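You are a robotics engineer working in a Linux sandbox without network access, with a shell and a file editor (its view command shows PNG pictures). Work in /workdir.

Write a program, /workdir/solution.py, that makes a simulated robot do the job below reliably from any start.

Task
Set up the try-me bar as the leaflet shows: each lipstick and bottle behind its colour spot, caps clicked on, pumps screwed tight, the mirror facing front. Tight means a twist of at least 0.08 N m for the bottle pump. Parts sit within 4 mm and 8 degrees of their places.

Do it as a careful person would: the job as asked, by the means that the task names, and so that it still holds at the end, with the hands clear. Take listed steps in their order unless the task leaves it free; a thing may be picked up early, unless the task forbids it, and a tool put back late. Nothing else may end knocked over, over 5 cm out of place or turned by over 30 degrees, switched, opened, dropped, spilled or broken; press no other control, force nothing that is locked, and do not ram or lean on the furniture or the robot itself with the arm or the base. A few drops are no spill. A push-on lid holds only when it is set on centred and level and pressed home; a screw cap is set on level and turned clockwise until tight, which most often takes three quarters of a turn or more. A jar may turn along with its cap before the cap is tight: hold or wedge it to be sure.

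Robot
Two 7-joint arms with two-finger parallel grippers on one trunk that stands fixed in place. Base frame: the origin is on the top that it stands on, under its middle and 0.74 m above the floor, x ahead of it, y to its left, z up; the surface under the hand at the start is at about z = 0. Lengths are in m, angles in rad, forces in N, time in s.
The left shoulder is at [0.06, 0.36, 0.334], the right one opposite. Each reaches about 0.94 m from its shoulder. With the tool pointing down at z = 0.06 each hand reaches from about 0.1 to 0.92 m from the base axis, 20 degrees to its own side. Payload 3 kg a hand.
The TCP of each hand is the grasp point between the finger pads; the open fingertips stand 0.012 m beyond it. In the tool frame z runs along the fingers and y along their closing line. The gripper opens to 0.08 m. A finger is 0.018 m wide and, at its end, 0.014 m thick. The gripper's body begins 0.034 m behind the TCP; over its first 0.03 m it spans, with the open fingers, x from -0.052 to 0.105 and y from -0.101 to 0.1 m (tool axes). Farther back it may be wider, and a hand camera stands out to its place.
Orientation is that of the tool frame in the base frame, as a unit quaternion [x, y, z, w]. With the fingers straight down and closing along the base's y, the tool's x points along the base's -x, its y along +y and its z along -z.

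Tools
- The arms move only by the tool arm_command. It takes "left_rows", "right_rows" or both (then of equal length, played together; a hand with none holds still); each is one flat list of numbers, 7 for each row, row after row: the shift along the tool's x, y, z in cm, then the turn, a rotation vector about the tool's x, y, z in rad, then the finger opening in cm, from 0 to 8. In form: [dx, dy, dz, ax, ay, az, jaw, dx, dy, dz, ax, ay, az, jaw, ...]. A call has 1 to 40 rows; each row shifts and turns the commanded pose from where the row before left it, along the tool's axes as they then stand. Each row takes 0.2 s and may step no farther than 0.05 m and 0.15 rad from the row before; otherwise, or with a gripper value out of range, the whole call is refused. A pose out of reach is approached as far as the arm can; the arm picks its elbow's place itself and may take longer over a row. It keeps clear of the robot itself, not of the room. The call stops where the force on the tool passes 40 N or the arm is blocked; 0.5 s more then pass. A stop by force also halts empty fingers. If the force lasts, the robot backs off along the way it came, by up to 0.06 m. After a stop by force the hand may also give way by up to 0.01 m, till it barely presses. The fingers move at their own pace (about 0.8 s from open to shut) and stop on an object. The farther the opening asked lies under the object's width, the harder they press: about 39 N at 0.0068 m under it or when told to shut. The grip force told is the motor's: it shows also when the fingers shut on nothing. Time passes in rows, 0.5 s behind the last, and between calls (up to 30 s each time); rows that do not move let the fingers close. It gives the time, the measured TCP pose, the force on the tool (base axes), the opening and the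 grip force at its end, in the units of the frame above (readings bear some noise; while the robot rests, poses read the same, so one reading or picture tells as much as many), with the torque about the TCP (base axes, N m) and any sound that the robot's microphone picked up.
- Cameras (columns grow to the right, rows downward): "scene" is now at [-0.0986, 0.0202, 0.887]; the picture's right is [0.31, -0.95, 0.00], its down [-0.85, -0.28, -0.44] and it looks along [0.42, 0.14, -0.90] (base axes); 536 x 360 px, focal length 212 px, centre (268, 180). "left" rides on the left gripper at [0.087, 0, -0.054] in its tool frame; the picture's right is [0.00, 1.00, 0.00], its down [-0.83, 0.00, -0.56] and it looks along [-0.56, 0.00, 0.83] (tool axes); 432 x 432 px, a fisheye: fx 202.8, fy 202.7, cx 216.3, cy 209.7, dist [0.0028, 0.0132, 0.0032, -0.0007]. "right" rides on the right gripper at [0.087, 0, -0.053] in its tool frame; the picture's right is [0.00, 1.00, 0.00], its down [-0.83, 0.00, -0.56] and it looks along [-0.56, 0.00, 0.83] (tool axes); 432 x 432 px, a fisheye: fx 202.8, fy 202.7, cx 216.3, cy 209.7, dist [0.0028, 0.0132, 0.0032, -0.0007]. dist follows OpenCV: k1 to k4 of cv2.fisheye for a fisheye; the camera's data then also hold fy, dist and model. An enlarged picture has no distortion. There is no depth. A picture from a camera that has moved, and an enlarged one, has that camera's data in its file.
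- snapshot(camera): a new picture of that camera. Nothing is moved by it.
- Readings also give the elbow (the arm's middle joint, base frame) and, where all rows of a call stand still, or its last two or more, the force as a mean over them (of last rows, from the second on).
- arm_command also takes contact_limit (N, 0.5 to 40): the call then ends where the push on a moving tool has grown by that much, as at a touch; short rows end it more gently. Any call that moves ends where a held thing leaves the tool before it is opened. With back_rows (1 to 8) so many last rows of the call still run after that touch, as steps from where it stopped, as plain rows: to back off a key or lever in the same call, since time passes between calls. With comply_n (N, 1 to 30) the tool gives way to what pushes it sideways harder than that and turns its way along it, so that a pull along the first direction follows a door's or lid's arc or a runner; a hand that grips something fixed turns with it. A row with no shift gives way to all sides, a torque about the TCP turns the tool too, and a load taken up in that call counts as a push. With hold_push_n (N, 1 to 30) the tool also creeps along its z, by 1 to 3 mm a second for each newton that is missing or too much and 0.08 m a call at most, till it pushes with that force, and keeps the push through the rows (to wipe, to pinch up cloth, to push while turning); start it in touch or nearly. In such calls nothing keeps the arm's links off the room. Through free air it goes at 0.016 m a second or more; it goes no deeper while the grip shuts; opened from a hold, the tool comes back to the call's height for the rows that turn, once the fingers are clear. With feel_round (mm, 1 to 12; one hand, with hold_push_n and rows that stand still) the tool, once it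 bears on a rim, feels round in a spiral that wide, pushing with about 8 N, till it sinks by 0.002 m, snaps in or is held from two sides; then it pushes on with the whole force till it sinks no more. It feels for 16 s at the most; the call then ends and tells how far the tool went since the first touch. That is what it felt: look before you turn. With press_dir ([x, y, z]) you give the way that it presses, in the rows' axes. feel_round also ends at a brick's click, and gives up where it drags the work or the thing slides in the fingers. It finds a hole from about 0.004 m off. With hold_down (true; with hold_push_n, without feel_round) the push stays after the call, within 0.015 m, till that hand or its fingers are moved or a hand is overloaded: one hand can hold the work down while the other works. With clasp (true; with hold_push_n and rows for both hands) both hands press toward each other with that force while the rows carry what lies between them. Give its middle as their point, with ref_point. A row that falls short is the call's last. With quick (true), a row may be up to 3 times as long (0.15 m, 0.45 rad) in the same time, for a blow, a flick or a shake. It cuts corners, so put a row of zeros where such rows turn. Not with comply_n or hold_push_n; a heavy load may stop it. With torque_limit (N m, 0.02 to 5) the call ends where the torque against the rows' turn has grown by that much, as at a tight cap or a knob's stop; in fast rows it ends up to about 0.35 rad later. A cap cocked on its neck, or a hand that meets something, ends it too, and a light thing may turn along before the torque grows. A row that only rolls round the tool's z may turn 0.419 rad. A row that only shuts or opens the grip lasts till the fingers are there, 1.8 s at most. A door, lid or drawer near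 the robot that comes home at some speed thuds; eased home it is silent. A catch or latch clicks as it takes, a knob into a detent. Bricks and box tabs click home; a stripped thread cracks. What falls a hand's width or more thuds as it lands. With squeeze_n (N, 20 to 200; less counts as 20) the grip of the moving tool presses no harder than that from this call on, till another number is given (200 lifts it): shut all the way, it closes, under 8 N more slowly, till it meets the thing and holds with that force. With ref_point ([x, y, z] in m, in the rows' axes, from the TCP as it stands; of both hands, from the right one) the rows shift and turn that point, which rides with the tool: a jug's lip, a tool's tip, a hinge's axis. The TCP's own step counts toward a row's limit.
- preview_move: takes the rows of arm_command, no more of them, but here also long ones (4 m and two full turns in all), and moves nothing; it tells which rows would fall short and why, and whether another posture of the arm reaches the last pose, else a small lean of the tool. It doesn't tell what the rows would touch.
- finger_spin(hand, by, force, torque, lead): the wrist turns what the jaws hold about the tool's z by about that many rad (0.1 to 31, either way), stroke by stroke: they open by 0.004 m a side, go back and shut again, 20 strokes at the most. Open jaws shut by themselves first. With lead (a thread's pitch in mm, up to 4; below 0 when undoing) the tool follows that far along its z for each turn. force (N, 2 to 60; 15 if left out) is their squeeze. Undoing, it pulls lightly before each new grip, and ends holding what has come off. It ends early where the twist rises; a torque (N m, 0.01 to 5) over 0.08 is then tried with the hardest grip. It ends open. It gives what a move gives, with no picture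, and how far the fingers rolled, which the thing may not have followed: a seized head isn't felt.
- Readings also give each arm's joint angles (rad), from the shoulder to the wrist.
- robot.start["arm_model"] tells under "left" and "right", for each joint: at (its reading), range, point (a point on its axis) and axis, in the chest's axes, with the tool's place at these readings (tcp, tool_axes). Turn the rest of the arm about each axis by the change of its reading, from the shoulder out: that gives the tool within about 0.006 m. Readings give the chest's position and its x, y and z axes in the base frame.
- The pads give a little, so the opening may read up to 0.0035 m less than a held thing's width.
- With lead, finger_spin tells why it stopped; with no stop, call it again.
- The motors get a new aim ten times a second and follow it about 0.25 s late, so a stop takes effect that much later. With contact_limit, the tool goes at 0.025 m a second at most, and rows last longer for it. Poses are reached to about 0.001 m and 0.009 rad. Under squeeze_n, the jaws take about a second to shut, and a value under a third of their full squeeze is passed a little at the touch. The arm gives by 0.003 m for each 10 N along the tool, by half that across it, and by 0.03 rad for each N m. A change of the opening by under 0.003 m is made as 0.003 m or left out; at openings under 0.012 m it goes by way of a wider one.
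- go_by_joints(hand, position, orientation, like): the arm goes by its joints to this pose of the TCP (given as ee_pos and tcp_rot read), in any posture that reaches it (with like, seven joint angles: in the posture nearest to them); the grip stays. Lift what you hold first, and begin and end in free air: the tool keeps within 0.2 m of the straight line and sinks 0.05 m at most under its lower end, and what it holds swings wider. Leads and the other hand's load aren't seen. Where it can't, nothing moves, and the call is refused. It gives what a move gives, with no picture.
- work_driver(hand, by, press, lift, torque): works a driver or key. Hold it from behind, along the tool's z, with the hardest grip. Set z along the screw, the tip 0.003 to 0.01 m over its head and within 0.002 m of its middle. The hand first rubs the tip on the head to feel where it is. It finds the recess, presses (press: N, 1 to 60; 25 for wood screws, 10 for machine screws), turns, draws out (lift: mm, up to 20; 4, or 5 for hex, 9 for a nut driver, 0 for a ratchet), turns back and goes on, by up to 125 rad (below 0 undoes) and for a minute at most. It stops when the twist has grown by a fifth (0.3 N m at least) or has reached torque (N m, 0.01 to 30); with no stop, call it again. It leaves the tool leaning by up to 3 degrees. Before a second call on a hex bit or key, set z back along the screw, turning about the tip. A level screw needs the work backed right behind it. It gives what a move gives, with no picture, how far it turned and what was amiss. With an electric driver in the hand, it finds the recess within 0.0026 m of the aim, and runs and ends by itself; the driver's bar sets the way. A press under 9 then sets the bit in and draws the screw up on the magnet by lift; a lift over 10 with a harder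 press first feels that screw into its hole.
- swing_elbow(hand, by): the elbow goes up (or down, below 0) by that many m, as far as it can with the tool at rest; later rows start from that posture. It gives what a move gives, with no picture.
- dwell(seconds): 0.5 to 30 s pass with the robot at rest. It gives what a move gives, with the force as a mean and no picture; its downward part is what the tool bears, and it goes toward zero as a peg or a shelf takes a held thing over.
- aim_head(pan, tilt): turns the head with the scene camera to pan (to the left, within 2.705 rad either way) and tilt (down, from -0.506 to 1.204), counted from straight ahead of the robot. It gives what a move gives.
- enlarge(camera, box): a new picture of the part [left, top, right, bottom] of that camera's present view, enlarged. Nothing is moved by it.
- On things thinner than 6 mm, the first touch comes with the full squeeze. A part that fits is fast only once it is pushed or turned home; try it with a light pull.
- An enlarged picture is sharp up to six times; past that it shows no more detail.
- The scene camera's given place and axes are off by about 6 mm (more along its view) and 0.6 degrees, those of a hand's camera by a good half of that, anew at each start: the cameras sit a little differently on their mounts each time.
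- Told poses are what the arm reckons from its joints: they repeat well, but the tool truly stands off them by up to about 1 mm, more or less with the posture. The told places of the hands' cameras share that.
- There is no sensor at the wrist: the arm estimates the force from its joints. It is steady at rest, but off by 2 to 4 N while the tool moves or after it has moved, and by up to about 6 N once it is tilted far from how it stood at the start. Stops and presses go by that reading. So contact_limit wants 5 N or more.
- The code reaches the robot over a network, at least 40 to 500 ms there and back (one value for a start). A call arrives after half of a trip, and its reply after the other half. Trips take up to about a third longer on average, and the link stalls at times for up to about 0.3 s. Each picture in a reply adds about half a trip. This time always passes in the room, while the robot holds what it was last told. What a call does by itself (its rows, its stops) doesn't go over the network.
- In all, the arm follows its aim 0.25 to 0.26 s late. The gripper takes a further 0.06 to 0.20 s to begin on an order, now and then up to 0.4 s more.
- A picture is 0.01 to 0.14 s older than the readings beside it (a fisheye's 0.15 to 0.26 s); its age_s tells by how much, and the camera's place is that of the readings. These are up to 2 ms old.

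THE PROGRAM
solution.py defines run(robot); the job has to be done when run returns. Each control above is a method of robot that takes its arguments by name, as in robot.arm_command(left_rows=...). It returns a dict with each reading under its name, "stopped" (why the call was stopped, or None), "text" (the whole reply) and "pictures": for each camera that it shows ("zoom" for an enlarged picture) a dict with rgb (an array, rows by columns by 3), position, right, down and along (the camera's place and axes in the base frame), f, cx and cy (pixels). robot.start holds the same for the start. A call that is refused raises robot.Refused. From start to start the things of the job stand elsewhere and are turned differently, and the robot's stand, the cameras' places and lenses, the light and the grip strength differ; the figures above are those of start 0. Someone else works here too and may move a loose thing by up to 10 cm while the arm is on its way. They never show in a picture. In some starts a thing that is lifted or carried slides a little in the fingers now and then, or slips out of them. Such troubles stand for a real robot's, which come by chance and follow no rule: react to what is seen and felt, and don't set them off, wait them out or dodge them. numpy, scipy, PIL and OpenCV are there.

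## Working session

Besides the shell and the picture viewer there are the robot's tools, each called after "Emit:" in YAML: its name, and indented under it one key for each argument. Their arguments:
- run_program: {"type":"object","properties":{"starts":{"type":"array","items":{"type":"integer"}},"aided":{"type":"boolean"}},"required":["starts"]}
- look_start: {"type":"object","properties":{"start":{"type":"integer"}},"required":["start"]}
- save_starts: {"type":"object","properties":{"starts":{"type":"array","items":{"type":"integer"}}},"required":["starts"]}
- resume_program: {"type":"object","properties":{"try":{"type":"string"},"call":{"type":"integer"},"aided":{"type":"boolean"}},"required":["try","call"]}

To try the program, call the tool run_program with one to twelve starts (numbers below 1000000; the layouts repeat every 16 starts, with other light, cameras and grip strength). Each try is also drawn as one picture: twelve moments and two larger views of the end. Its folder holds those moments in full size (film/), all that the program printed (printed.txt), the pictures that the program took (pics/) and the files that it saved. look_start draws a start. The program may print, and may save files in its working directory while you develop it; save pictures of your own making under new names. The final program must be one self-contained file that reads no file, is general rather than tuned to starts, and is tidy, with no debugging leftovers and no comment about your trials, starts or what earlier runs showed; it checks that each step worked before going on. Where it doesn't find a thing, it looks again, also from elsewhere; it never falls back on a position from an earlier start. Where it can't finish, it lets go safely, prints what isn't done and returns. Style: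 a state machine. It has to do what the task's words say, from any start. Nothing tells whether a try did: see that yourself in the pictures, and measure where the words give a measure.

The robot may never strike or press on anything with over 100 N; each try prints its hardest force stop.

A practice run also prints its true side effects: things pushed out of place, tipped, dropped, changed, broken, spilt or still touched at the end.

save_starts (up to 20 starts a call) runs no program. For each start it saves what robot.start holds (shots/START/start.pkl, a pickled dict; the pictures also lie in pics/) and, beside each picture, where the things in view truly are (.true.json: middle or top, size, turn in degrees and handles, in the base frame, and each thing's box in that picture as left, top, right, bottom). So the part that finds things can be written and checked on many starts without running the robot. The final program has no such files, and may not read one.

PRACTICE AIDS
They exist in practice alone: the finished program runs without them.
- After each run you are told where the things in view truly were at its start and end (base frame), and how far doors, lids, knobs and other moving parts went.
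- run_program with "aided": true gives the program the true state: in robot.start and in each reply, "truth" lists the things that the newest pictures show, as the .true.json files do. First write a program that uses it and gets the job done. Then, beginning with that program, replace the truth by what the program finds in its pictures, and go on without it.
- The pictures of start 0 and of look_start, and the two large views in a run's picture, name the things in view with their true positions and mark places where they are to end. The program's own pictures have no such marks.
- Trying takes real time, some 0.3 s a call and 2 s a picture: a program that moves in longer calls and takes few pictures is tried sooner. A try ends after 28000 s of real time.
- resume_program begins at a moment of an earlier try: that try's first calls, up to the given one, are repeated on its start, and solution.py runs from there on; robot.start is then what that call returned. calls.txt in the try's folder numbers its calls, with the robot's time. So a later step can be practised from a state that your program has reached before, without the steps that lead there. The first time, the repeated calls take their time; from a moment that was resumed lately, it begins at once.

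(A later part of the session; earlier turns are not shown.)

View /workdir/v/a.png

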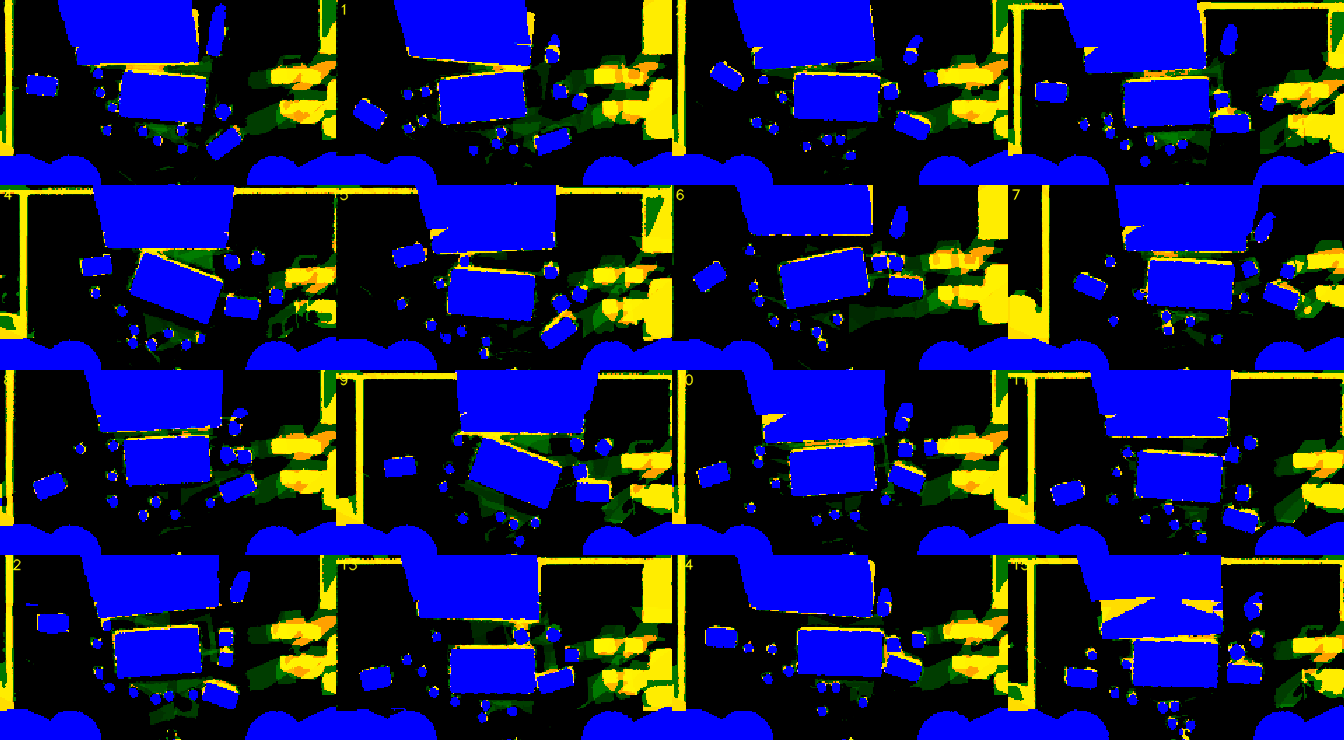

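```bash
cd /workdir; wc -l src/*.py; cat src/p1*.py src/p2*.py
```

```text
   197 src/p1_geom.py
   252 src/p2_view.py
   265 src/p3_arm.py
   116 src/p4_things.py
   400 src/p5_find.py
   298 src/p6_plan.py
   565 src/p7_job.py
  2093 total
"""Sets up the try-me bar: bottles, pumps, swab pot and mirror, lipsticks, caps.

Lengths are in metres, angles in radians, poses are 4x4 matrices in the base frame.
"""
import copy
import enum
import functools
import itertools
from dataclasses import dataclass, replace

import cv2
import numpy as np
from scipy import ndimage
from scipy.optimize import least_squares, linear_sum_assignment
from scipy.spatial.transform import Rotation

MM = 1e-3
DEG = np.pi / 180


# ---------------------------------------------------------------- poses

def pose(position=(0, 0, 0), turn=(0, 0, 0)):
    """The pose with this position and this rotation vector."""
    T = np.eye(4)
    T[:3, :3] = Rotation.from_rotvec(np.array(turn, float)).as_matrix()
    T[:3, 3] = position
    return T


def upright(x=0.0, y=0.0, z=0.0, yaw=0.0):
    return pose((x, y, z), (0, 0, yaw))


def raised(T, by):
    return upright(z=by) @ T


def inverse(T):
    return np.linalg.inv(T)


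def apply(T, points):
    return np.asarray(points) @ T[:3, :3].T + T[:3, 3]


def turn_of(T):
    return Rotation.from_matrix(T[:3, :3]).as_rotvec()


def yaw_of(T):
    return np.arctan2(T[1, 0], T[0, 0])


def lean_of(T):
    return np.arccos(np.clip(T[2, 2], -1, 1))


def norm(v):
    return np.sqrt(np.einsum("...i,...i", v, v))


def unit(v):
    return v / np.maximum(norm(v), 1e-12)[..., None]


def wrapped(angle, period=2 * np.pi):
    return (angle + period / 2) % period - period / 2


def gap(A, B):
    """The level distance between two poses."""
    return norm(A[:2, 3] - B[:2, 3])


# ---------------------------------------------------------------- shapes

def corners_of(low, high):
    return np.array(list(itertools.product(*zip(low, high))))


def line(a, b, step):
    """Points and tangents along a straight edge."""
    a, b = np.array(a, float), np.array(b, float)
    n = int(np.clip(norm(b - a) / step, 5, 24))
    share = (np.arange(n)[:, None] + 1) / (n + 1)
    return a + share * (b - a), np.tile(unit(b - a), (n, 1))


def circle(x, y, z, radius, step):
    """Points and tangents along a level circle."""
    a = np.linspace(0, 2 * np.pi, max(12, int(2 * np.pi * radius / step)), endpoint=False)
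    return (np.c_[x + radius * np.cos(a), y + radius * np.sin(a), z + 0 * a],
            np.c_[-np.sin(a), np.cos(a), 0 * a])


class Block:
    """A box with level faces; its sizes are given in mm."""

    def __init__(self, width, depth, low, high, x=0, y=0):
        self.middle = np.array([x, y, (low + high) / 2]) * MM
        self.half = np.array([width, depth, high - low]) * MM / 2

    def distance(self, points):
        q = np.abs(points - self.middle) - self.half
        return norm(np.maximum(q, 0)) + np.minimum(q.max(-1), 0)

    def edges(self, eye, step):
        corners = np.unique(corners_of(self.middle - self.half, self.middle + self.half), axis=0)
        return [line(a, b, step) for a, b in itertools.combinations(corners, 2) if (a != b).sum() == 1]

    def skin(self, step):
        ticks = [np.linspace(-half, half, int(2 * half / step) + 2) for half in self.half]
        faces = [np.meshgrid(*(t[[0, -1]] if k == axis else t for k, t in enumerate(ticks))) for axis in range(3)]
        return self.middle + np.concatenate([np.stack(face, -1).reshape(-1, 3) for face in faces])


class Round(Block):
    """An upright cylinder; its sizes are given in mm."""

    def __init__(self, diameter, low, high, x=0, y=0):
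        super().__init__(diameter, diameter, low, high, x, y)

    def distance(self, points):
        p = points - self.middle
        q = np.stack([norm(p[..., :2]), np.abs(p[..., 2])], -1) - self.half[1:]
        return norm(np.maximum(q, 0)) + np.minimum(q.max(-1), 0)

    def edges(self, eye, step):
        (x, y, z), (radius, _, half) = self.middle, self.half
        edges = [circle(x, y, level, radius, step) for level in {z - half, z + half}]
        away = np.hypot(eye[0] - x, eye[1] - y)
        if half > 0 and away > 1.2 * radius:
            for side in (-1, 1):
                a = np.arctan2(eye[1] - y, eye[0] - x) + side * np.arccos(radius / away)
                u, v = x + radius * np.cos(a), y + radius * np.sin(a)
                edges.append(line((u, v, z - half), (u, v, z + half), step))
        return edges

    def skin(self, step):
        p = super().skin(step) - self.middle
        return self.middle + np.c_[unit(p[:, :2]) * np.abs(p[:, :2]).max(1)[:, None], p[:, 2]]


class Shape:
    """Solids with sharp edges, flat marks on them, and soft solids that only take up room.

    The origin is in the middle of the foot; period is the turn after which it looks the same (0: round).
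    One that is slotted stands in a slot, where it may lean a little about its x axis.
    """

    def __init__(self, solids, marks=(), soft=(), period=2 * np.pi, step=1.5 * MM, slotted=False):
        self.drawn = [*solids, *marks]
        self.solids = [*solids, *soft]
        self.period, self.step, self.slotted = period, step, slotted
        self.low = np.min([s.middle - s.half for s in self.solids], 0)
        self.high = np.max([s.middle + s.half for s in self.solids], 0)
        self.middle = (self.low + self.high) / 2
        self.corners = corners_of(self.low, self.high)

    def distance(self, points):
        return np.min([s.distance(points) for s in self.solids], 0)

    def shows_yaw(self, T):
        return self.period > 0 or np.sin(lean_of(T)) > 0.5

    def wobbles(self, T):
        return self.slotted and abs(T[2, 2]) > 0.98

    def around(self, T, margin):
        """The corners of a box that holds the shape in the pose T, with a margin."""
        return apply(T, corners_of(self.low - margin, self.high + margin))

    @functools.lru_cache
    def skin(self, step):
        """Points all over its surface, about step apart."""
        return np.concatenate([s.skin(step) for s in self.solids])

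    def hides(self, eye, points):
        """Which of the points the shape hides from the eye (all in its own frame)."""
        way = eye - points
        with np.errstate(divide="ignore", invalid="ignore"):
            a, b = (self.low - points) / way, (self.high - points) / way
        enter, leave = np.minimum(a, b).max(1).clip(0, 1), np.maximum(a, b).min(1).clip(0, 1)
        hidden = leave > enter
        if hidden.any():
            share = enter[hidden, None] + (leave - enter)[hidden, None] * np.linspace(0, 1, 24) ** 1.5
            rays = points[hidden, None] + share[..., None] * way[hidden, None]
            hidden[hidden] = (self.distance(rays) < -0.05 * MM).any(1)
        return hidden

    def edges(self, eye):
        """Points and tangents of the edges that show from the eye."""
        pieces = [piece for s in self.drawn for piece in s.edges(eye, self.step)]
        points, tangents = (np.concatenate(part) for part in zip(*pieces))
        shown = ~self.hides(eye, points)
        return points[shown], tangents[shown]


# ---------------------------------------------------------------- pictures

FAINT_EDGE = 0.012
FINE = (1.2, 0.8, 0.6)


def sample(image, pixels):
    """The image's values at these (column, row) places, interpolated."""
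    flat = np.float32(pixels).reshape(-1, 2)
    grid = np.pad(flat, ((0, 512 - len(flat) % 512), (0, 0))).reshape(-1, 512, 2)
    values = cv2.remap(image, grid, None, cv2.INTER_LINEAR, borderMode=cv2.BORDER_REPLICATE)
    return values.reshape(grid.size // 2, -1)[:len(flat)].reshape(pixels.shape[:-1] + image.shape[2:])


def blurred(image, sigma):
    return cv2.GaussianBlur(np.float32(image), (0, 0), sigma)


def disc(radius):
    return cv2.getStructuringElement(cv2.MORPH_ELLIPSE, (2 * int(radius) + 1,) * 2)


def stitched(pictures):
    """One picture from enlarged pictures that a camera took from one place."""
    f = min(picture["f"] for picture in pictures)
    spans = [(np.array([(0, 0), p["rgb"].shape[1::-1]]) - (p["cx"], p["cy"])) * f / p["f"] for p in pictures]
    low, high = np.min(spans, (0, 1)), np.max(spans, (0, 1))
    total = 0
    for picture, span in zip(pictures, spans):
        scale, rgb = f / picture["f"], picture["rgb"]
        weight = np.outer(*(np.bartlett(n + 2)[1:-1] for n in rgb.shape[:2]))[..., None] ** 2
        warp = np.c_[scale * np.eye(2), span[0] - low + (scale - 1) / 2]
        total += cv2.warpAffine(np.dstack([rgb * weight, weight]), warp, np.int32(high - low))
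    nearest = ndimage.distance_transform_edt(total[..., 3] == 0, return_distances=False, return_indices=True)
    total = total[tuple(nearest)]
    return dict(pictures[0], rgb=total[..., :3] / total[..., 3:], f=f, cx=-low[0], cy=-low[1])


class View:
    """An enlarged picture. mend corrects its camera's told pose; white is the table's colour in it.

    screens lists the shapes, with their poses, that may hide something from it.
    """

    def __init__(self, picture, mend, white):
        self.told = np.eye(4)
        axes = np.array([picture["right"], picture["down"], picture["along"]]).T
        self.told[:3, :3] = Rotation.from_matrix(axes).as_matrix()
        self.told[:3, 3] = picture["position"]
        self.camera, self.white = self.told @ mend, white
        self.f = picture["f"]
        self.centre = np.array([picture["cx"], picture["cy"]]) - 0.5
        self.rgb = blurred(picture["rgb"], 0.8)
        self.tone = np.log(self.rgb + 25)
        self.detail = blurred(norm(blurred(self.tone, 1.0) - blurred(self.tone, 2.5)), 2)
        self.size = np.array(self.rgb.shape[1::-1])
        self.screens, self.grains = [], {}

    @property
    def eye(self):
        return self.camera[:3, 3]

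    def behind(self, screens):
        """The same view with more screens."""
        view = copy.copy(self)
        view.screens = [*self.screens, *screens]
        return view

    def project(self, points):
        q = (points - self.eye) @ self.camera[:3, :3]
        return q[..., :2] / np.maximum(q[..., 2:], 1e-4) * self.f + self.centre

    def on_level(self, pixels, z):
        """Where the rays through these pixels meet the level z."""
        flat = (pixels - self.centre) / self.f
        rays = np.concatenate([flat, np.ones_like(flat[..., :1])], -1) @ self.camera[:3, :3].T
        return self.eye + rays * (z - self.eye[2]) / np.minimum(rays[..., 2:], -1e-4)

    def frames(self, points):
        pixels = self.project(points)
        return ((pixels > 3) & (pixels < self.size - 4)).all(-1)

    def shows(self, points):
        shown = self.frames(points)
        for shape, T in self.screens:
            back = inverse(T)
            shown[shown] = ~shape.hides(apply(back, self.eye), apply(back, points[shown]))
        return shown

    def pixel(self, point):
        """The size of a pixel at this point."""
        return max((point - self.eye) @ self.camera[:3, 2], 0.01) / self.f

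    def colours(self, points):
        """The hue in degrees and the depth of the colour seen at these points."""
        red, green, blue = np.moveaxis(np.log(sample(self.rgb, self.project(points)) / self.white + 0.1), -1, 0)
        a, b = red - green, (red + green - 2 * blue) / np.sqrt(3)
        return np.degrees(np.arctan2(b, a)), np.hypot(a, b)

    def grain(self, sigma):
        """For each pixel, twice the angle of the edge's normal, as a vector that is long at clear edges."""
        sigma = max(round(2 * sigma) / 2, 0.7)
        if sigma not in self.grains:
            soft = blurred(self.tone, sigma) * np.float32(np.hypot(sigma, 1.2) / 10)
            gx, gy = cv2.Sobel(soft, cv2.CV_32F, 1, 0), cv2.Sobel(soft, cv2.CV_32F, 0, 1)
            xx, xy, yy = (np.einsum("ijk,ijk->ij", *pair) for pair in ((gx, gx), (gx, gy), (gy, gy)))
            self.grains[sigma] = np.dstack([xx - yy, 2 * xy]) / (xx + yy + (3 * FAINT_EDGE) ** 2)[..., None] ** 0.85
        return self.grains[sigma]

    def strange(self):
        """Two masks: where the table should show past the screens, and where something else shows there."""
        pixels = np.dstack(np.meshgrid(*(np.arange(2, n - 2, 5) for n in self.size)))
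        table = cv2.erode(cv2.resize(np.uint8(self.shows(self.on_level(pixels, 0))), self.size), disc(7))
        busy = np.uint8(self.detail > 0.011 + np.percentile(self.detail, 30))
        regions, _ = ndimage.label(cv2.morphologyEx(busy, cv2.MORPH_CLOSE, disc(5)) == 0)
        enclosed = np.uint8((regions == 0) | (np.bincount(regions.ravel())[regions] < 4000))
        return np.float32(np.dstack([table, table * cv2.erode(enclosed, disc(2))]))

    def unexplained(self):
        """A mask of the pixels in which none of the screens shows."""
        mask = np.ones(self.size[::-1], np.float32)
        for shape, T in self.screens:
            for solid in shape.solids:
                points = apply(T, solid.skin(10 * MM))
                pixels = self.project(points[(points - self.eye) @ self.camera[:3, 2] > 10 * MM])
                if len(pixels):
                    cv2.fillConvexPoly(mask, cv2.convexHull(np.int32(pixels)), 0)
        return cv2.erode(mask, disc(3))

    def outline(self, shape, T):
        """The shape's visible edge points (own frame), their pixels and their normals there."""
        points, tangents = shape.edges(apply(inverse(T), self.eye))
        shown = self.shows(apply(T, points))
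        points, tangents = points[shown], tangents[shown]
        pixels = self.project(apply(T, points))
        along = self.project(apply(T, points + 0.1 * MM * tangents)) - pixels
        long = norm(along) * self.pixel(T[:3, 3]) > 0.02 * MM
        return points[long], pixels[long], unit(along[long])[:, ::-1] * (1, -1)

    def edges_near(self, pixels, normals, reach):
        """For each pixel, the offset along its normal to the likeliest edge, and that edge's strength."""
        offsets = np.arange(-reach - 1.5, reach + 1.6, 0.5)
        across = pixels[:, None] + offsets[:, None] * normals[:, None]
        aside = normals[:, None, ::-1] * (1, -1)
        profile = np.mean([sample(self.tone, across + k * aside) for k in (-2, -1, 0, 1, 2)], 0)
        slope, offsets = norm(profile[:, 2:] - profile[:, :-2]), offsets[2:-2]
        before, here, after = slope[:, :-2], slope[:, 1:-1], slope[:, 2:]
        peaks = here * ((here >= before) & (here >= after))
        best = (np.sqrt(peaks) * np.exp(-(offsets / reach) ** 2)).argmax(1)
        before, here, after, strength = (a[np.arange(len(best)), best] for a in (before, here, after, peaks))
        finer = 0.25 * (after - before) / np.maximum(2 * here - before - after, 1e-6)
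        return offsets[best] + finer.clip(-0.25, 0.25), strength


def fit_edges(views, shape, T, free=None, reaches=(2, *FINE), axes=None):
    """Moves the shape till its edges lie on the pictures' edges, and returns its pose.

    free marks the shifts and turns that may change, in the frame axes; if these are left out, the
    shape moves as on a table. reaches are the search widths in mm.
    """
    if free is None:
        free = (1, 1, 0, shape.wobbles(T), 0, shape.shows_yaw(T))
    nudges = np.diag([0.1 * MM] * 3 + [0.003] * 3)[np.flatnonzero(free)]

    def moved(by):
        frame = upright(*apply(T, shape.middle), yaw_of(T)) if axes is None else axes
        return frame @ pose(by[:3], by[3:]) @ inverse(frame) @ T

    for reach in reaches:
        rows, nudged = [], [moved(nudge) for nudge in nudges]
        for view in views:
            points, pixels, normals = view.outline(shape, T)
            if len(points) >= 10:
                width = max(reach * MM / view.pixel(apply(T, points.mean(0))), 2.0)
                offsets, strength = view.edges_near(pixels, normals, width)
                slopes = [((view.project(apply(N, points)) - pixels) * normals).sum(1) for N in nudged]
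                rows.append(np.column_stack([strength, offsets / width, *(s / width for s in slopes)]))
        if not rows:
            break
        rows = np.concatenate(rows)
        strength, offsets, slopes = rows[:, 0], rows[:, 1], rows[:, 2:]
        trust = strength ** 2 / (strength ** 2 + (2 * FAINT_EDGE) ** 2)
        step = np.zeros(len(nudges))
        for spread in (0.7, 0.5, 0.3, 0.3):
            weights = trust / (1 + ((offsets - slopes @ step) / spread) ** 2) ** 2
            step = np.linalg.solve(slopes.T * weights @ slopes + 1e-3 * np.eye(len(nudges)),
                                   slopes.T * weights @ offsets)
        T = moved(step @ nudges)
    return T


def outline_share(views, shape, T):
    """The share of the shape's outline that lies on edges which run the same way."""
    met = [np.zeros(10)]
    for view in views:
        points, pixels, normals = view.outline(shape, T)
        if len(points) >= 10:
            near = max(0.5 * MM / view.pixel(apply(T, points.mean(0))), 1.0)
            offsets, strength = view.edges_near(pixels, normals, 2 * near)
            nx, ny = normals.T
            grain = unit(sample(view.grain(0), pixels + offsets[:, None] * normals))
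            alike = (grain * np.c_[nx * nx - ny * ny, 2 * nx * ny]).sum(1) > 0.7
            met.append(alike & (strength > FAINT_EDGE) & (np.abs(offsets) < near))
    return np.concatenate(met).mean()


def edge_scores(views, shape, T, shifts, blur):
    """For each shift of the pose T, how well the shape's outline meets edges."""
    scores = np.zeros(len(shifts))
    for view in views:
        points, _, normals = view.outline(shape, T)
        if len(points) >= 10:
            nx, ny = normals.T
            met = sample(view.grain(blur / view.pixel(T[:3, 3])), view.project(apply(T, points) + shifts[:, None]))
            scores += (met[..., 0] * (nx * nx - ny * ny) + met[..., 1] * (2 * nx * ny)).clip(0).mean(1)
    return scores


def search_edges(views, shape, guesses, shifts, blur):
    """Of all guessed poses, each moved by all shifts, the one whose outline meets the most edges."""
    scores = np.array([edge_scores(views, shape, T, shifts, blur) for T in guesses])
    guess, shift = np.unravel_index(scores.argmax(), scores.shape)
    return pose(shifts[shift]) @ guesses[guess]


def spread_over(reach, step, u=(1, 0, 0), v=(0, 1, 0)):
    """A grid of shifts along the directions u and v."""
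    ticks = np.arange(-round(reach / step), round(reach / step) + 1) * step
    return (ticks[:, None, None] * np.asarray(u) + ticks[None, :, None] * np.asarray(v)).reshape(-1, 3)


def fit_resting(views, shape, T, reach, turns=(0,)):
    """The pose of a thing that rests within reach of the pose T, turned by about one of the turns."""
    step, middle = np.clip(reach / 8, 0.8 * MM, 4 * MM), pose(apply(T, shape.middle))
    guesses = [middle @ upright(yaw=turn) @ inverse(middle) @ T for turn in (turns if shape.shows_yaw(T) else [0])]
    if shape.wobbles(T):
        guesses = [guess @ pose(turn=(lean * DEG, 0, 0)) for guess in guesses for lean in np.arange(-6, 7, 1.5)]
    T = search_edges(views, shape, guesses, spread_over(reach, step), step / 2)
    return fit_edges(views, shape, T, reaches=(max(2, step / MM), 1.6, 1.0, 0.6))


def fit_held(view, shape, T):
    """The pose of a thing that hung in the pose T before the camera, and may have slid down since."""
    axes = upright(yaw=yaw_of(view.camera))
    T = fit_edges([view], shape, T, (1, 0, 0, 0, 0, 0), (1.5, 1), axes)
    kept = fit_edges([view], shape, T, (1, 1, 0, shape.slotted, 0, shape.slotted), FINE)
    slid = search_edges([view], shape, [T], np.outer(np.arange(-32, 3), (0, 0, 0.5 * MM)), 0.3 * MM)
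    slid, free = (fit_edges([view], shape, slid, (1, away, 1, 0, 0, 0), FINE, axes) for away in (0, 1))
    lower = T[2, 3] - max(slid[2, 3], free[2, 3]) > 1.5 * MM
    return slid if lower and outline_share([view], shape, slid) > outline_share([view], shape, kept) else kept
```

```bash
cd /workdir; cat src/p3*.py src/p4*.py
```

```text
# ---------------------------------------------------------------- the robot

DOWN = pose(turn=(0, np.pi, 0))
CAMERA_MOUNT = pose((0.087, 0, -0.0535), (0, -0.595, 0)) @ upright(yaw=np.pi / 2)
WIDE_OPEN, FINGERTIPS = 0.08, np.array([9, 14.5, 12]) * MM
ROW_LIMIT = 40
WRIST_BEHIND, WRIST_ASIDE, WRIST_NEAREST, WRIST_FARTHEST, WRIST_TWIST = 0.207, 0.088, 0.306, 0.76, 2.65
UNDER_WRIST = np.array([(x, y, 0.8 * max(np.hypot(x, y) - 0.08, 0) - 0.06) for x, y, _ in spread_over(0.18, 0.03)])
PLAIN_POSE, PLAIN_JOINTS = upright(0.48, 0, 0.45) @ DOWN, np.array([0, -0.25, 0, 2.05, 0, 1.35, 0])
TALL_POSE, TALL_JOINTS = upright(0.449, 0, 0.72) @ DOWN, np.array([0, 0, 0, 1.0, 0, 2.14, 0])
STAND = Shape([Round(106, 0, 50), Block(150, 56, 40, 125), Block(150, 56, 80, 300, x=-150)]), np.eye(4)
COLUMN = Shape([Round(190, 0, 410), Block(150, 196, 0, 140, x=-75)])


class Setback(Exception):
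    """A step did not go as planned; the job takes stock and tries again."""


@functools.lru_cache
def hand_shape(opening):
    """The gripper, open by so many mm, with its camera and the wrist, in the tool's frame."""
    fingers = [Block(width, outer - inner, low, high, y=side * (opening + outer + inner) / 2)
               for side in (-1, 1)
               for width, inner, outer, low, high in ((18, 0, 15, -7, 12), (20, 6, 21, -15, -7), (21, 9, 27, -34, -15))]
    return Shape([*fingers, Block(46, 206, -55, -34)],
                 soft=[Block(64, 206, -110, -55), Block(28, 34, -91, -50, x=-42), Block(40, 32, -90, -60, x=93),
                       Block(18, 32, -60, -52, x=91), Block(50, 14, -105, -72, x=55), Block(50, 180, -165, -110),
                       Round(112, -290, -110)])


def limb(a, b, thickness):
    """The shape and the pose of a link that runs from the point a to the point b."""
    way, cap = unit(b - a), 0.4 * thickness
    return (Shape([Round(thickness, -cap, norm(b - a) / MM + cap)]),
            pose(a, unit(np.cross((0, 0, 1), way)) * np.arccos(way[2])))


def steps_between(A, B, stride, swing=0.0):
    """The poses along the straight way from A to B, which turns by swing about the vertical."""
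    turn = turn_of(inverse(A) @ upright(yaw=-swing) @ B)
    n = int(max(norm(B[:3, 3] - A[:3, 3]) / stride, (norm(turn) + abs(swing)) / (4 * stride))) + 1
    start, shift = A[:3, 3], (B - A)[:3, 3]
    return [pose(start + shift * share, (0, 0, swing * share)) @ pose(-start) @ A @ pose(turn=turn * share)
            for share in np.arange(1, n + 1) / n]


def drawn_up(T, by):
    """The tool's pose T, lifted by this height along the faces of its pads."""
    up = np.array([0, 0, 1]) - T[2, 1] * T[:3, 1]
    return pose(by * up / up[2]) @ T


class Camera:
    """One of the robot's cameras. mend corrects its told pose; white is the table's colour in it."""

    def __init__(self, robot, name):
        self.robot, self.name = robot, name
        self.whole = robot.snapshot(camera=name)["pictures"][name]
        self.mend, self.white = np.eye(4), np.full(3, 180.0)

    def enlarge(self, *groups):
        """One view from an enlarged picture of each group of pixels."""
        size, pictures = np.array(self.whole["rgb"].shape[1::-1]), []
        for pixels in groups:
            low = np.clip(pixels.min(0), 0, size - 24)
            box = [float(v) for v in (*low, *np.clip(pixels.max(0), low + 24, size))]
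            pictures.append(self.robot.enlarge(camera=self.name, box=box)["pictures"]["zoom"])
        return View(stitched(pictures) if len(pictures) > 1 else pictures[0], self.mend, self.white)


class Rig:
    """The robot with its newest readings, what it has heard, its two arms and its scene camera.

    wall is the pose of the wall ahead, which counts as out of reach till it has been seen.
    """

    def __init__(self, robot):
        self.robot, self.heard, self.wall = robot, "", upright(2.0)
        self.readings = robot.aim_head(pan=0.1, tilt=1.08)
        self.camera = Camera(robot, "scene")
        self.arms = [Arm(self, "left"), Arm(self, "right")]

    def act(self, control, **arguments):
        self.readings = getattr(self.robot, control)(**arguments)
        self.heard += self.readings["text"].partition("heard:")[2].partition("\n")[0]
        return self.readings

    def look(self, *groups):
        """A view of these groups of points from the scene camera, which knows what the robot hides."""
        whole = View(self.camera.whole, self.camera.mend, self.camera.white)
        view = self.camera.enlarge(*(whole.project(points) for points in groups))
        return view.behind([STAND, *(part for arm in self.arms for part in arm.body())])


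class Arm:
    """One arm with its gripper and camera; aim is the pose and jaw the opening that it was last told.

    doubts lists the poses that it had trouble with, each with the cost of trying it again.
    """

    def __init__(self, rig, side):
        self.rig, self.side = rig, side
        self.sign = 1 if side == "left" else -1
        self.shoulder = np.array([0.06, 0.36 * self.sign, 0.334])
        self.column = COLUMN, upright(*self.shoulder[:2])
        self.camera = Camera(rig.robot, side)
        self.aim, self.jaw, self.doubts = self.tool, WIDE_OPEN, []

    def reading(self, name):
        return np.array(self.rig.readings[f"{self.side}_{name}"])

    @property
    def tool(self):
        return pose(self.reading("ee_pos"), Rotation.from_quat(self.reading("tcp_rot")).as_rotvec())

    @property
    def opening(self):
        return float(self.reading("opening"))

    @property
    def holding(self):
        return self.jaw == 0 and self.opening > 2 * MM

    def body(self):
        elbow, wrist = self.reading("elbow"), apply(self.tool, (0, 0, -WRIST_BEHIND))
        return [self.column, limb(self.shoulder, elbow, 220), limb(elbow, wrist, 220),
                (hand_shape(round(self.opening / MM)), self.tool)]

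    def posture(self, T):
        """The wrist's distance and bearing from the shoulder, and its twist from the middle of its range."""
        x, y = (T[..., k, 3] - WRIST_BEHIND * T[..., k, 2] - self.shoulder[k] for k in (0, 1))
        bearing, heading = np.arctan2(y, x), np.arctan2(-T[..., 0, 1], T[..., 1, 1])
        return np.hypot(x, y), bearing, wrapped(heading - bearing + self.sign * np.pi / 4)

    def wall_room(self, T):
        """The room to spare between the wall and the wrist, which needs more of it as the hand leans."""
        return self.rig.wall[0, 3] - T[..., 0, 3] + WRIST_BEHIND * T[..., 0, 2] - 0.07 - 0.1 * norm(T[..., :2, 2])

    def underside(self, T):
        """The low points of the wrist and the forearm, which hang the lower the more the fingers point outward."""
        bearing, along = self.posture(T)[1], T[:3, 2]
        out = np.array([np.cos(bearing), np.sin(bearing), 0])
        sag = 0.1 * norm(along[:2]) * np.clip(0.35 + along @ out / 0.3, -0.5, 1)
        back = unit((out @ along) * along - out) * (1, 1, 0)
        points = apply(T, (0, 0, -WRIST_BEHIND)) + WRIST_ASIDE * back - (0, 0, sag) + UNDER_WRIST
        return points[points[:, 2] < 0.15]

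    def within_reach(self, T):
        """The pose T, moved away from the shoulder or the wall if it is too near to them."""
        distance, bearing, _ = self.posture(T)
        T = upright(*max(WRIST_NEAREST + MM - distance, 0) * np.array([np.cos(bearing), np.sin(bearing)])) @ T
        hand_room = self.rig.wall[0, 3] - apply(T, hand_shape(0).skin(20 * MM))[:, 0].max() - 28 * MM
        return upright(min(self.wall_room(T) - MM, hand_room, 0)) @ T

    def route(self, start, goal, level, stride):
        """The poses on the way up to the level, across round the shoulder, and down to the goal."""
        A, B = (raised(T, max(level - T[2, 3], 0)) for T in (start, goal))
        across = steps_between(A, B, stride, sum(self.posture(B)[1:]) - sum(self.posture(A)[1:]))
        path = [start, A, A, *map(self.within_reach, across[:-1]), B, B, goal, goal]
        return [T for pair in zip(path, path[1:]) for T in steps_between(*pair, 1.05 * stride)]

    def rows(self, poses):
        rows = []
        for A, B in zip([self.aim, *poses], poses):
            step = inverse(A) @ B
            rows += [*step[:3, 3] * 100, *turn_of(step), self.jaw * 100]
        return {f"{self.side}_rows": [float(v) for v in rows]}

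    def reaches(self, poses):
        """Whether the arm could follow these poses."""
        return "every row is in reach" in self.rig.robot.preview_move(**self.rows(poses[:ROW_LIMIT]))["text"]

    def play(self, poses, **options):
        """Plays one row for each pose. Returns the reply; the aim follows where the arm stopped short."""
        held = self.holding
        reply = self.rig.act("arm_command", **self.rows(poses), **options)
        miss = inverse(poses[-1]) @ self.tool
        short = norm(miss[:3, 3]) > 2.5 * MM or norm(turn_of(miss)) > 0.025
        self.aim = self.tool if short or reply["stopped"] else poses[-1]
        if held and (not self.holding or "left the tool" in str(reply["stopped"])):
            raise Setback(f"the {self.side} hand has lost what it held")
        return reply

    def follow(self, poses):
        """Moves through free air."""
        for first in range(0, len(poses), ROW_LIMIT):
            stretch = poses[first:first + ROW_LIMIT]
            stopped = self.play(stretch)["stopped"]
            miss = inverse(stretch[-1]) @ self.tool
            if stopped or norm(miss[:3, 3]) > 12 * MM or norm(turn_of(miss)) > 0.05:
                raise Setback(f"the {self.side} arm did not get there ({stopped or 'out of reach'})")

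    def move(self, goal):
        self.follow([*steps_between(self.aim, goal, 0.025), goal])

    def round_shoulder(self, bearing):
        return upright(*self.shoulder[:2], 0, bearing)

    def take_posture(self, bearing, T, joints):
        """Goes by the joints to the pose T and about these joint angles, both turned to this bearing."""
        T, joints = self.round_shoulder(bearing) @ T, joints - self.sign * bearing * np.eye(7)[0]
        if np.abs(self.reading("joint angles") - joints).max() > 0.2:
            stopped = self.rig.act("go_by_joints", hand=self.side, position=T[:3, 3].tolist(), like=joints.tolist(),
                                   orientation=Rotation.from_matrix(T[:3, :3]).as_quat().tolist())["stopped"]
            self.aim = self.tool
            if stopped:
                raise Setback(f"the {self.side} arm did not get round ({stopped})")

    def swing(self, bearing):
        """Lifts the hand high and swings it round the shoulder to this bearing, in the arm's plain posture.

        An upper arm that has rolled far is stood upright first, as it then rolls back without swaying the hand.
        """
        now = self.posture(self.aim)[1]
        lifted = self.round_shoulder(now) @ PLAIN_POSE
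        if norm((self.aim - lifted)[:3, 3]) > 20 * MM:
            try:
                self.follow(self.route(self.aim, lifted, 0.33, 0.035))
            except Setback:
                if self.tool[2, 3] < 0.3:
                    raise
        roll = self.reading("joint angles")[2]
        if abs(roll) > 1.5:
            self.take_posture(now, TALL_POSE, TALL_JOINTS + 0.85 * roll * np.array([-1, 0, 1, 0, 0, 0, 0]))
        for step in np.linspace(now, bearing, int(abs(bearing - now) / 1.4) + 2)[1:]:
            self.take_posture(step, PLAIN_POSE, PLAIN_JOINTS)

    def park(self):
        self.swing(1.6 * self.sign)

    def settle(self, goal, point=(0, 0, 0)):
        """Moves to the goal, then nudges the tool till this point of it is where the goal puts it."""
        self.move(goal)
        for _ in range(4):
            miss = inverse(self.tool) @ goal
            if norm((apply(miss, point) - point) * (1, 1, 0.5)) < 0.4 * MM and norm(turn_of(miss)) < 0.01:
                break
            self.play([self.aim @ pose(0.8 * miss[:3, 3], 0.8 * turn_of(miss))])
        self.aim = goal

    def feel_down(self, depth, force):
        """Goes down by depth or till the push has grown by force."""
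        goal = (raised if self.holding else drawn_up)(self.aim, -depth)
        self.play(steps_between(self.aim, goal, max(2 * MM, depth / 35)), contact_limit=force)

    def sink_to(self, level, beyond=0.0):
        """Goes gently down to the level, and beyond, unless it bears on something. Returns how far it is short."""
        for force in (6, 9):
            if self.tool[2, 3] > level + 2 * MM:
                self.feel_down(self.aim[2, 3] - level + beyond, force)
        return self.tool[2, 3] - level

    def grip(self, opening, squeeze=200):
        self.jaw = min(opening, WIDE_OPEN)
        self.rig.act("arm_command", **self.rows([self.aim] * 2), squeeze_n=squeeze)

    def look(self, points):
        """A view of these points from the hand's camera, which knows what the robot hides."""
        lens, q = self.camera.whole, apply(inverse(self.tool @ CAMERA_MOUNT @ self.camera.mend), points)
        angle = np.minimum(np.arctan2(norm(q[:, :2]), q[:, 2]), 0.9)
        bent = angle * np.polyval([*lens["dist"][::-1], 1], angle ** 2)
        view = self.camera.enlarge(unit(q[:, :2]) * bent[:, None] * lens["f"] + (lens["cx"], lens["cy"]))
        return view.behind([STAND, self.column, (Shape(hand_shape(round(self.opening / MM)).drawn), self.tool)])


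# ---------------------------------------------------------------- the things of the job

@dataclass(eq=False)
class Paint:
    """A colour: its hue and the hue's spread in degrees, and the range of its depth."""
    hue: float
    spread: float
    palest: float
    deepest: float

    def matches(self, view, points):
        hue, depth = view.colours(points)
        beyond = depth - depth.clip(self.palest, self.deepest)
        return np.exp(-(wrapped(hue - self.hue, 360) / self.spread) ** 4 - (beyond / 0.04) ** 2)


class Speckle:
    """The look of a bundle of swabs: light, colourless and full of fine detail."""

    @staticmethod
    def matches(view, points):
        around = view.project(points)[..., None, :] + spread_over(4, 4)[:, :2]
        light = (sample(view.rgb, around) / view.white).mean((-2, -1)) > 0.35
        return (sample(view.detail, around).min(-1) / 0.04 - 0.7).clip(0, 1) * light * (view.colours(points)[1] < 0.1)


class Shade:
    """The look of clear plastic: colourless, and a little darker than the table all round it."""

    @staticmethod
    def matches(view, points):
        ring = circle(0, 0, 0, 26 * MM, 12 * MM)[0]
        inside, around = (sample(view.tone, view.project(points[..., None, :] + r)).mean(-1) for r in (ring / 5, ring))
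        darker = np.percentile(around, 40, -1) - inside.mean(-1)
        return (darker / 0.05).clip(0, 1) * (darker < 0.45) * (view.colours(points)[1] < 0.16)


@dataclass(eq=False)
class Kind:
    """A sort of thing. stance is its pose over its place on the table; standing so, it shows its paint between
    the heights painted (mm). However it lies, it shows the paint badge at the points badged.

    The fingers hold it by its width, with squeeze (N) at most: from above at one of the heights grips (mm),
    from the side at one of the heights waists.
    """
    name: str
    shape: Shape
    stance: np.ndarray = None
    paint: Paint = None
    painted: tuple = ()
    badge: Paint = None
    badged: np.ndarray = None
    width: float = 0.0
    grips: tuple = ()
    waists: tuple = ()
    squeeze: float = 200


def on_axis(*heights):
    return np.outer(heights, (0, 0, MM))


BAR_TOP = 32
GOLD = Paint(77, 9, 0.5, 1.4)
LIPSTICK_COLUMNS, BOTTLE_COLUMNS = (-99, -33, 33, 99), (-112, -46)
SPOTS = ([Round(21.5, BAR_TOP, BAR_TOP, x, -56) for x in LIPSTICK_COLUMNS]
         + [Round(18.6, BAR_TOP, BAR_TOP, x, 8) for x in BOTTLE_COLUMNS])
SPOT_PLACES = np.array([spot.middle for spot in SPOTS])
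LIPSTICK_SHAPE = Shape([Block(19.1, 19.1, 0, 35.8), Round(15, 35.8, 50.6)], soft=[Round(12.5, 50.6, 71)],
                       period=np.pi / 2)
BOTTLE_SHAPE = Shape([Block(36, 36, 0, 61.6), Round(18, 61.6, 72.7)], [Round(11.7, 72.7, 72.7)],
                     period=np.pi / 2, step=2 * MM)
PUMP_SHAPE = Shape([Round(24.7, 0, 19.5), Round(15.4, 26.3, 39), Round(4, -48, 0)], soft=[Round(9, 19.5, 26.3)],
                   period=0)
MIRROR_GLASS = Block(61.8, 0, 27.7, 120.7, y=-3)
MIRROR_SIDES = np.array([(x, 0, z) for x in (-33.5, 33.5) for z in (2, 42, 82, 122.5)]) * MM
MIRROR_FACE = np.array([(x, 0, z) for x in range(-20, 21, 10) for z in (8, 14, 20, 40, 55, 70, 85, 105, 111, 117)]) * MM

BAR = Kind("bar", Shape([], [*SPOTS, Block(290, 144, BAR_TOP, BAR_TOP)], [Block(290, 144, 0, BAR_TOP)], step=3 * MM))
LEAFLET = Kind("leaflet", Shape([], [Block(420, 297, 0, 0, y=148.5)], [Block(420, 297, -40, 0, y=148.5)], step=8 * MM),
               pose((0, 0, 4 * MM), (60 * DEG, 0, 0)))
HOLDER = Kind("pump holder", Shape([Block(110, 50, 0, 56)], period=np.pi, step=4 * MM), upright())
REST = Kind("mirror rest", Shape([Block(96, 50, 0, 22)], period=np.pi, step=4 * MM), upright())
BOTTLES = [Kind(f"{name} bottle", BOTTLE_SHAPE, upright(), paint, (48, 62), replace(paint, palest=0.83 * paint.palest),
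                np.concatenate([on_axis(66, 68, 70, 71), corners_of((-15, -15, 3), (15, 15, 59)) * MM]),
                width=36 * MM, grips=(54, 60, 64), waists=(46, 28))
           for name, paint in (("buff", Paint(62, 8, 0.3, 0.48)), ("pecan", Paint(62, 7, 0.56, 0.8)))]
LIPSTICKS = [Kind(f"{name} lipstick", LIPSTICK_SHAPE, upright(), paint, (8, 66), paint, on_axis(18, 5, 31, 55, 64),
                  width=19.5 * MM, grips=(41,), waists=(31, 14))
             for name, paint in (("ruby", Paint(26, 12, 0.55, 1.7)), ("coral", Paint(51, 9, 0.62, 1.4)),
                                 ("petal", Paint(5, 15, 0.3, 0.52)), ("plum", Paint(-32, 22, 0.17, 0.8)))]
PUMP = Kind("pump", PUMP_SHAPE, upright(z=56 * MM), GOLD, (3, 17), GOLD, on_axis(10, 4, 16),
            width=25 * MM, grips=(14.5, 17.5, 21), waists=(12,))
MIRROR = Kind("mirror", Shape([Block(69.6, 6, 0, 124.6)], [MIRROR_GLASS], period=np.pi, step=4 * MM, slotted=True),
              pose((0, 0, 4 * MM), (-3 * DEG, 0, 0)), Paint(7, 16, 0.13, 0.33), (122, 125), Paint(5, 22, 0.11, 0.42),
              np.concatenate([on_axis(12, 122.5), MIRROR_SIDES]), width=6 * MM, grips=(110, 116), waists=(98, 66, 34))
POT = Kind("swab pot", Shape([Round(36.2, 1, 57.6)], [Round(33, 57.6, 57.6)], [Round(30, 57.6, 78)], 0),
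           upright(), Speckle, (64, 76), Speckle, on_axis(69),
           width=36 * MM, grips=(51, 58), waists=(48, 28), squeeze=25)
CAP = Kind("cap", Shape([Round(21, 0, 40.8)], [Round(21, 5.5, 5.5)], period=0),
           upright(), Shade, (8, 36), Paint(75, 9, 0.3, 1.4),
           np.concatenate([on_axis(3), circle(0, 0, 3 * MM, 9.5 * MM, 10 * MM)[0]]),
           width=20.5 * MM, grips=(32, 40), waists=(32, 16), squeeze=25)
CAPPED_SHAPE = Shape([Block(19.1, 19.1, 0, 35.8), Round(21, 36, 76.8)], [Round(21, 41.5, 41.5)], period=np.pi / 2)
CAPPED = {kind: replace(kind, name=f"capped {kind.name}", shape=CAPPED_SHAPE, painted=(8, 33),
                        badged=on_axis(18, 5, 31), width=CAP.width, grips=(68, 76), waists=(31, 56, 14),
                        squeeze=CAP.squeeze)
          for kind in LIPSTICKS}
WALL = Shape([], [Block(0, 200, 0, 0, y=y) for y in range(-400, 500, 200)], [Block(20, 1500, 500, 500, x=10)],
             step=8 * MM)
MIRROR_FOOT, MIRROR_CORNERS = (Shape([], [Block(0, 4, z, z, x) for z in levels for x in (-34.8, 34.8)],
                                     MIRROR.shape.solids, step=0.3 * MM) for levels in ([0], [0, 124.6]))
MIRROR_IN_REST = Shape([Block(69, 6, 18, 125), Block(96, 50, -4, 18)], step=4 * MM)
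PUMP_SEATS = (-32 * MM, 32 * MM)
```

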